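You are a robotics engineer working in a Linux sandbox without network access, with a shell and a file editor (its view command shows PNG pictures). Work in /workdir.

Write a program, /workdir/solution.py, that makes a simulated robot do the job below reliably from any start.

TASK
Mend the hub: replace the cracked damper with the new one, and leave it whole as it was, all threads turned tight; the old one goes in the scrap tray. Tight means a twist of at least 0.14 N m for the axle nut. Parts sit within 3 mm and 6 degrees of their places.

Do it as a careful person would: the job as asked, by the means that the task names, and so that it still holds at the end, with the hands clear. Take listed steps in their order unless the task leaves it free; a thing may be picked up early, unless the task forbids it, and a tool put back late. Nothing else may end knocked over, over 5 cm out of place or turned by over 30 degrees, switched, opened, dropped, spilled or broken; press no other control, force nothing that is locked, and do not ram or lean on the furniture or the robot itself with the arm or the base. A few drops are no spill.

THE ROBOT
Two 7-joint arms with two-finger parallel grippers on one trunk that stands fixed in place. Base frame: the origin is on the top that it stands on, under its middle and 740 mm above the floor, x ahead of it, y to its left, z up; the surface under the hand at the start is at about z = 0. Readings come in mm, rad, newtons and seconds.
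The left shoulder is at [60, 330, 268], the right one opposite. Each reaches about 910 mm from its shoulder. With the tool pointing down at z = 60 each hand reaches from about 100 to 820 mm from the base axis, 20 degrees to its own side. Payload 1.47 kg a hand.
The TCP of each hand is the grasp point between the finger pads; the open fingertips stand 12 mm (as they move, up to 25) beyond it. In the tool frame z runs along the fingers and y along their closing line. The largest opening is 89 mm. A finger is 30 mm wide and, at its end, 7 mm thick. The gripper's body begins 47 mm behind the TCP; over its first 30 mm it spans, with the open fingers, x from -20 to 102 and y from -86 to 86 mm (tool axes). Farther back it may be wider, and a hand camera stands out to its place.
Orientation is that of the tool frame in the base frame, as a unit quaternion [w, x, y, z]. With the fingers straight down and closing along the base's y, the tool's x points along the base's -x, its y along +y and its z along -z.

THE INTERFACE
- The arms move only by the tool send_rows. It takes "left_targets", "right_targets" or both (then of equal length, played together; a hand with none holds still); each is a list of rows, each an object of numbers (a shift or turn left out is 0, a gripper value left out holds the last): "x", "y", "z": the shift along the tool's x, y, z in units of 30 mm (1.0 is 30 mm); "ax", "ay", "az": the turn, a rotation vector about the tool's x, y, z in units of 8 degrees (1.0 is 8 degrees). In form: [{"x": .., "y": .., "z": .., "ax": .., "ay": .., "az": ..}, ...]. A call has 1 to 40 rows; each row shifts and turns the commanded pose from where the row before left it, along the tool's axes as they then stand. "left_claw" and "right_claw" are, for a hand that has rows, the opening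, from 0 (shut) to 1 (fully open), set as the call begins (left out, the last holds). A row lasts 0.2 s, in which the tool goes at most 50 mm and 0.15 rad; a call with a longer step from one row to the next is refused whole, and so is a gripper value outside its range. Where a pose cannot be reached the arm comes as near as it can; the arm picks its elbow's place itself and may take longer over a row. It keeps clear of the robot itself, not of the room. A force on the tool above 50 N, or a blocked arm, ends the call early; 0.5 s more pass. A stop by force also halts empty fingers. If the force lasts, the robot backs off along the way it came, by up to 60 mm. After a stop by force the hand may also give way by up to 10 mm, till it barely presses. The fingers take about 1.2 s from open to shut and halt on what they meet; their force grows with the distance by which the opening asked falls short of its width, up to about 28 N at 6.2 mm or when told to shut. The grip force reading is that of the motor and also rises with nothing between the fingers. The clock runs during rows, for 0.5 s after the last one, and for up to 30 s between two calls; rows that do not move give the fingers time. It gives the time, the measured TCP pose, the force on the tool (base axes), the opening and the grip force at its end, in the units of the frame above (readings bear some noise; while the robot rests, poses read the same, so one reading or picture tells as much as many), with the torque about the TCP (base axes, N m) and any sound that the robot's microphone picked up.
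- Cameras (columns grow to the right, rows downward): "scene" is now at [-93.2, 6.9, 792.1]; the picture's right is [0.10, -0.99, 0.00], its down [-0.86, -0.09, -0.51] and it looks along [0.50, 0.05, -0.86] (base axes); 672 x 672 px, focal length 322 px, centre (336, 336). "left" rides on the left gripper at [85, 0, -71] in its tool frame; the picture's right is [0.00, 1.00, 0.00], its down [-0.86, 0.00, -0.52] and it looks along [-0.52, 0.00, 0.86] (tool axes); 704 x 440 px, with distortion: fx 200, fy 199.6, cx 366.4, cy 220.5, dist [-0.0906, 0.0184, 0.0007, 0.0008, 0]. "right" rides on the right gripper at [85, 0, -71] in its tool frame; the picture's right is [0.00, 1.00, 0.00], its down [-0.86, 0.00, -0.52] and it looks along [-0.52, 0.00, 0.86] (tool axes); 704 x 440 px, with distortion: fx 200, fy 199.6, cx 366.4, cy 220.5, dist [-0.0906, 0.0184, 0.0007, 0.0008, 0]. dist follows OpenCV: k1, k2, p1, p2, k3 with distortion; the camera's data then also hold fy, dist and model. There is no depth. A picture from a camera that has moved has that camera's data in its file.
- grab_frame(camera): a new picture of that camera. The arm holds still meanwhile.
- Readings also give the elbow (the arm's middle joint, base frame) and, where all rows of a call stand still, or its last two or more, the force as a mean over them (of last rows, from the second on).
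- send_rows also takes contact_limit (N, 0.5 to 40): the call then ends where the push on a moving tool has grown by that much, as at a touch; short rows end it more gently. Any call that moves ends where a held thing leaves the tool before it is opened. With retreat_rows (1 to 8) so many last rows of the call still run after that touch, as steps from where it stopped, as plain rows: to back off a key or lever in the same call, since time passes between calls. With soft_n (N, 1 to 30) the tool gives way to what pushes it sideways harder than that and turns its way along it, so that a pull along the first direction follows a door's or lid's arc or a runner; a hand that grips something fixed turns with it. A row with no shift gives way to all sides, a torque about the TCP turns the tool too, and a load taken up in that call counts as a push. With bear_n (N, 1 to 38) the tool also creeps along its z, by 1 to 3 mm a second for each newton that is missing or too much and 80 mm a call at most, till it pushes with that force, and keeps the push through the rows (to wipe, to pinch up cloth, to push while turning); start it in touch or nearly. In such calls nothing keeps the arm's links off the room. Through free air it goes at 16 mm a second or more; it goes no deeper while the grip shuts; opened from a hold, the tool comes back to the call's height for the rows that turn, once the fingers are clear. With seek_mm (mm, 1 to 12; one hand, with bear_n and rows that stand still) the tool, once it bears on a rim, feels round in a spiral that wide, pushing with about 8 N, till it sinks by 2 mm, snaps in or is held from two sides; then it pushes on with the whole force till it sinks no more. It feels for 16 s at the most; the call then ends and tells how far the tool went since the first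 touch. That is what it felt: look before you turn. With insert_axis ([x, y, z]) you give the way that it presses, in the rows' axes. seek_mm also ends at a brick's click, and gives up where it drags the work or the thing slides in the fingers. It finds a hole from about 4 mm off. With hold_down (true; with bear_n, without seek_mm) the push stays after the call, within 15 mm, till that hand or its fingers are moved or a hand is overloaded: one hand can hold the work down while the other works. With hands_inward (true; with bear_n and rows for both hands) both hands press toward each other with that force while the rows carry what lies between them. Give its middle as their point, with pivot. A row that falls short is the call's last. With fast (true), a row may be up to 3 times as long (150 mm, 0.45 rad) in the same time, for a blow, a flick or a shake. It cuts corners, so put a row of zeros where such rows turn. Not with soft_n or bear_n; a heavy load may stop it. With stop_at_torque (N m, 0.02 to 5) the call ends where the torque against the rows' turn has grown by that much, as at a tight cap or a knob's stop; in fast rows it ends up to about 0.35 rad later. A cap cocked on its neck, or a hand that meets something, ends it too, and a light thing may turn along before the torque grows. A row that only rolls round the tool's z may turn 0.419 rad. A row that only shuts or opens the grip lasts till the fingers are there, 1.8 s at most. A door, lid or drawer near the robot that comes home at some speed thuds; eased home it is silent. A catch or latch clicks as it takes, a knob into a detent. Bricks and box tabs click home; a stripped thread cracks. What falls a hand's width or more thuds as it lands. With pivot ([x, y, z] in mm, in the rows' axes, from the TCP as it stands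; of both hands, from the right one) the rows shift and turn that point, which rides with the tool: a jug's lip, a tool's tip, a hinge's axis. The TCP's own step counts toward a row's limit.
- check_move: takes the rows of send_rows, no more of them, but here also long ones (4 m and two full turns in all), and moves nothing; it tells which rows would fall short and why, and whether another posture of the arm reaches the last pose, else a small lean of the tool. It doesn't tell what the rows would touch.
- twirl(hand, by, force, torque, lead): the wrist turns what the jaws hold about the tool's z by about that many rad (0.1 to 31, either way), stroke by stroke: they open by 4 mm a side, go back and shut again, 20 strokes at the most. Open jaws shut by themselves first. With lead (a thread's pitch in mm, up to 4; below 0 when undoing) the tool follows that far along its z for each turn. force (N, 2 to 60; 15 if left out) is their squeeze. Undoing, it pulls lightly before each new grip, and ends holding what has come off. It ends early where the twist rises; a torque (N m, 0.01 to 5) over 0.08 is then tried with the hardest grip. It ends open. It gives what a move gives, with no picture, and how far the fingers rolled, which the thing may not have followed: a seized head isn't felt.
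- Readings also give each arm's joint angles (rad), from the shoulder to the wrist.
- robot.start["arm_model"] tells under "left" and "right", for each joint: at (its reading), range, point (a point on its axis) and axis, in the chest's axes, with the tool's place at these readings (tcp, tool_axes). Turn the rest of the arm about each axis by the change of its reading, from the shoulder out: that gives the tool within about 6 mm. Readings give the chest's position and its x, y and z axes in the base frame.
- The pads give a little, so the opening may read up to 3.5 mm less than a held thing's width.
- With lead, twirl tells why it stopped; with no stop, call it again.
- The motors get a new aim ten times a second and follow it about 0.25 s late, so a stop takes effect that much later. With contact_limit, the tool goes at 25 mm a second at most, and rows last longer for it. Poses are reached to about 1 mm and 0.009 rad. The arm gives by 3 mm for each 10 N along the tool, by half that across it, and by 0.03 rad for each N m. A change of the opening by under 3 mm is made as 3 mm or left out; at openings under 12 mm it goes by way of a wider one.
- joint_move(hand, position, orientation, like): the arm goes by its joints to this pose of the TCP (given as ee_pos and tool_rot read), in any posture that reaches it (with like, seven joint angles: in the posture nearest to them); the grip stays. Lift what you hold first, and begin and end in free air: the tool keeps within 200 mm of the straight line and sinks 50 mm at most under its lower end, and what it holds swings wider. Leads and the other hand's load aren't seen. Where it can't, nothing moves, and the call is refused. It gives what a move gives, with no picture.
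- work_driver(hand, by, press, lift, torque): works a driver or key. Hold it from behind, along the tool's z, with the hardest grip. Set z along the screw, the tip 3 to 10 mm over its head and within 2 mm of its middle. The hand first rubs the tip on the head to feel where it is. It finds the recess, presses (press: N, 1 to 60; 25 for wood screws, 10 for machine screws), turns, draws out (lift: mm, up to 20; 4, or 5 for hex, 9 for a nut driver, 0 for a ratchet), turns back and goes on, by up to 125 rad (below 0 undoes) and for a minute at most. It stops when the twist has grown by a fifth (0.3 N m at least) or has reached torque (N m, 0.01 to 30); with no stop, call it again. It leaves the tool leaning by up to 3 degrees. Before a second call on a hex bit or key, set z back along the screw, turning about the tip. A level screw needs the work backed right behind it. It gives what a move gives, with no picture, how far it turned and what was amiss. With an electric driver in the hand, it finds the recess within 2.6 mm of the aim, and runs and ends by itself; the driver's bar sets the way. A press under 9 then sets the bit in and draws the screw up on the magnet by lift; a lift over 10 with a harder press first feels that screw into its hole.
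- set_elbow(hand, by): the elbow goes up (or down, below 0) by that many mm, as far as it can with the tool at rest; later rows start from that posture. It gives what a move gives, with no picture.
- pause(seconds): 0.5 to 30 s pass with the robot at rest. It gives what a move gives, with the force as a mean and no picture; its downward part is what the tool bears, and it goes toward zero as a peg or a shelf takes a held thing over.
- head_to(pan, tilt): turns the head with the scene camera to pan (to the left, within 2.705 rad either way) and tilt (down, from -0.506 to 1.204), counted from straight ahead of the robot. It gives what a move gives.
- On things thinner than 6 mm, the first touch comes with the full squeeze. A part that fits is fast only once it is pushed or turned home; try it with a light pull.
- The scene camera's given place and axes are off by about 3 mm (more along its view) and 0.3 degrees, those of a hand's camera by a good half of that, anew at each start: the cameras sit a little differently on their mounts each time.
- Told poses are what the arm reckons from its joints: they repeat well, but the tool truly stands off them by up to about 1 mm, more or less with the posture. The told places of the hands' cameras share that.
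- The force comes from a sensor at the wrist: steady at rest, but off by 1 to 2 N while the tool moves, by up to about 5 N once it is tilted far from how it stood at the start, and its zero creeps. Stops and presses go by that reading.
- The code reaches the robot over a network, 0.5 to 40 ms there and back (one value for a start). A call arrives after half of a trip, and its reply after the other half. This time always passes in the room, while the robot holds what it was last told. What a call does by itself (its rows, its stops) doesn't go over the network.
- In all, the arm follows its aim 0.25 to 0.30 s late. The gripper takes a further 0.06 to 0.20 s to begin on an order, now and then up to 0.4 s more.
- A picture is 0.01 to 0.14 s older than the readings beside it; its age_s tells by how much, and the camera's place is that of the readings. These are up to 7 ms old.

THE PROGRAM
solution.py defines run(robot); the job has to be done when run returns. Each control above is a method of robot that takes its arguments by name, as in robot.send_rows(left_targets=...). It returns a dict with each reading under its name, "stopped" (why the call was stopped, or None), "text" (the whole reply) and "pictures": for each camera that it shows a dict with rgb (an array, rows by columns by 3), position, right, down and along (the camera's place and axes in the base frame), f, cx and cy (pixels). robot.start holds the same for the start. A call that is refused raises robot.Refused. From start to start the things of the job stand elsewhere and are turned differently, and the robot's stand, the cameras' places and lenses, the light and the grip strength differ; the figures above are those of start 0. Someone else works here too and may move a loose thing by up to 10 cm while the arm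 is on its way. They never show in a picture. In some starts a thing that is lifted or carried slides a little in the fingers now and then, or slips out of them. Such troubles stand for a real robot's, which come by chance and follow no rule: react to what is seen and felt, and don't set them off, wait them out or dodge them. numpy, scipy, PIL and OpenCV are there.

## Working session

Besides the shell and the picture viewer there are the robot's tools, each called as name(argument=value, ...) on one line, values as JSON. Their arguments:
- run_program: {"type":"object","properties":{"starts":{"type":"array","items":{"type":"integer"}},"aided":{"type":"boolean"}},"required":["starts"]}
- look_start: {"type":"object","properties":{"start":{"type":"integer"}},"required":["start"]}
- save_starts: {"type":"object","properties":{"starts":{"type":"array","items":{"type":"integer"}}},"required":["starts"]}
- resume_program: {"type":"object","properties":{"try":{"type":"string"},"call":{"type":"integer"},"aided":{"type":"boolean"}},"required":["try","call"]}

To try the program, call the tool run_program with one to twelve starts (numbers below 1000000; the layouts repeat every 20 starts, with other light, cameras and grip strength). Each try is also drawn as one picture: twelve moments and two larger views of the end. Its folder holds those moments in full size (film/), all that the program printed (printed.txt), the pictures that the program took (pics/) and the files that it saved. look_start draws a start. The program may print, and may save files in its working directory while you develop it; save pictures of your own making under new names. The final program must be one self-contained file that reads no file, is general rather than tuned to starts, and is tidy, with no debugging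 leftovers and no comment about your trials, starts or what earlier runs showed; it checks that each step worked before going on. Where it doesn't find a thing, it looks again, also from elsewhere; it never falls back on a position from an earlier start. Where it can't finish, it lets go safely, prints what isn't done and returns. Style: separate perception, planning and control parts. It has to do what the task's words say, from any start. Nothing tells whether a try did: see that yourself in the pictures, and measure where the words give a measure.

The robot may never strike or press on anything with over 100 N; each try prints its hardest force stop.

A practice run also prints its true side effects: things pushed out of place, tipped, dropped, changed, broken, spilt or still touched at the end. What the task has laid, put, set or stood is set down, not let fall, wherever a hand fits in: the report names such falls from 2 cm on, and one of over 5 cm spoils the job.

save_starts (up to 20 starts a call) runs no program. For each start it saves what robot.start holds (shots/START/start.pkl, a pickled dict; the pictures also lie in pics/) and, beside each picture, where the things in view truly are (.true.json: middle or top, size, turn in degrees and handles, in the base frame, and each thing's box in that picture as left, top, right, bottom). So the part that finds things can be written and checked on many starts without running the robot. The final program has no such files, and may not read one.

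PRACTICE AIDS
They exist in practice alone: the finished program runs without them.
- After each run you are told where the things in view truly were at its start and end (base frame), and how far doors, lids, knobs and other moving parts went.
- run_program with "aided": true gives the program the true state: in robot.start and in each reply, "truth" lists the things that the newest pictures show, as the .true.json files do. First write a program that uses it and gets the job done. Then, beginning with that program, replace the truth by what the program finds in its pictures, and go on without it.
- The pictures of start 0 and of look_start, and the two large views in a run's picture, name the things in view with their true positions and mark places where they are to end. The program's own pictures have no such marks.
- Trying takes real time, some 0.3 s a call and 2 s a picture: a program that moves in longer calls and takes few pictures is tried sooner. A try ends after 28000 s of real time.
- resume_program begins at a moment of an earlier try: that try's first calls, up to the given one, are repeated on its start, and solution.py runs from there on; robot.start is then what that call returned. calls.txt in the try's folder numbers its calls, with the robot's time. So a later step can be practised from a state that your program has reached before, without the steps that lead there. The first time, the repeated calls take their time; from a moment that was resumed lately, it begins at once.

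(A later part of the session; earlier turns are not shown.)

View /workdir/pics/m.png

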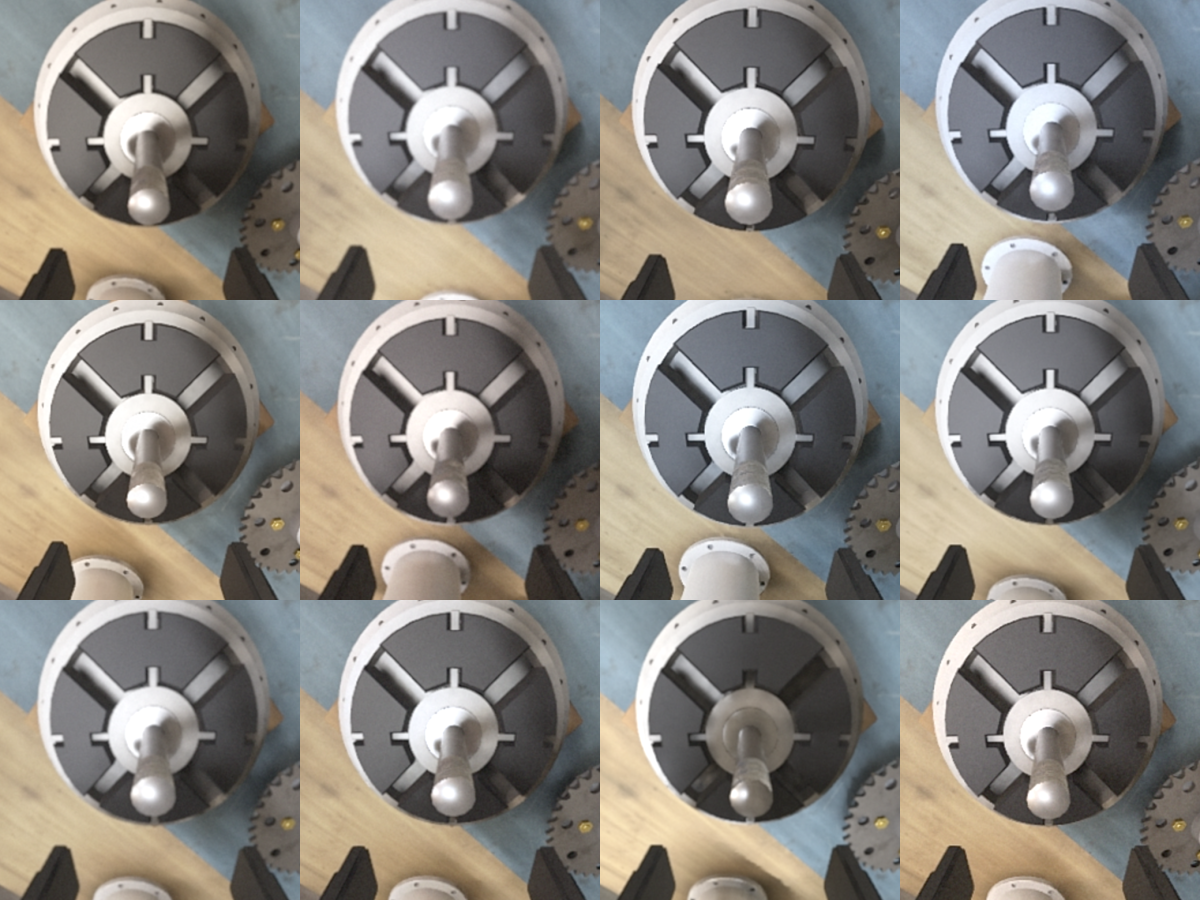

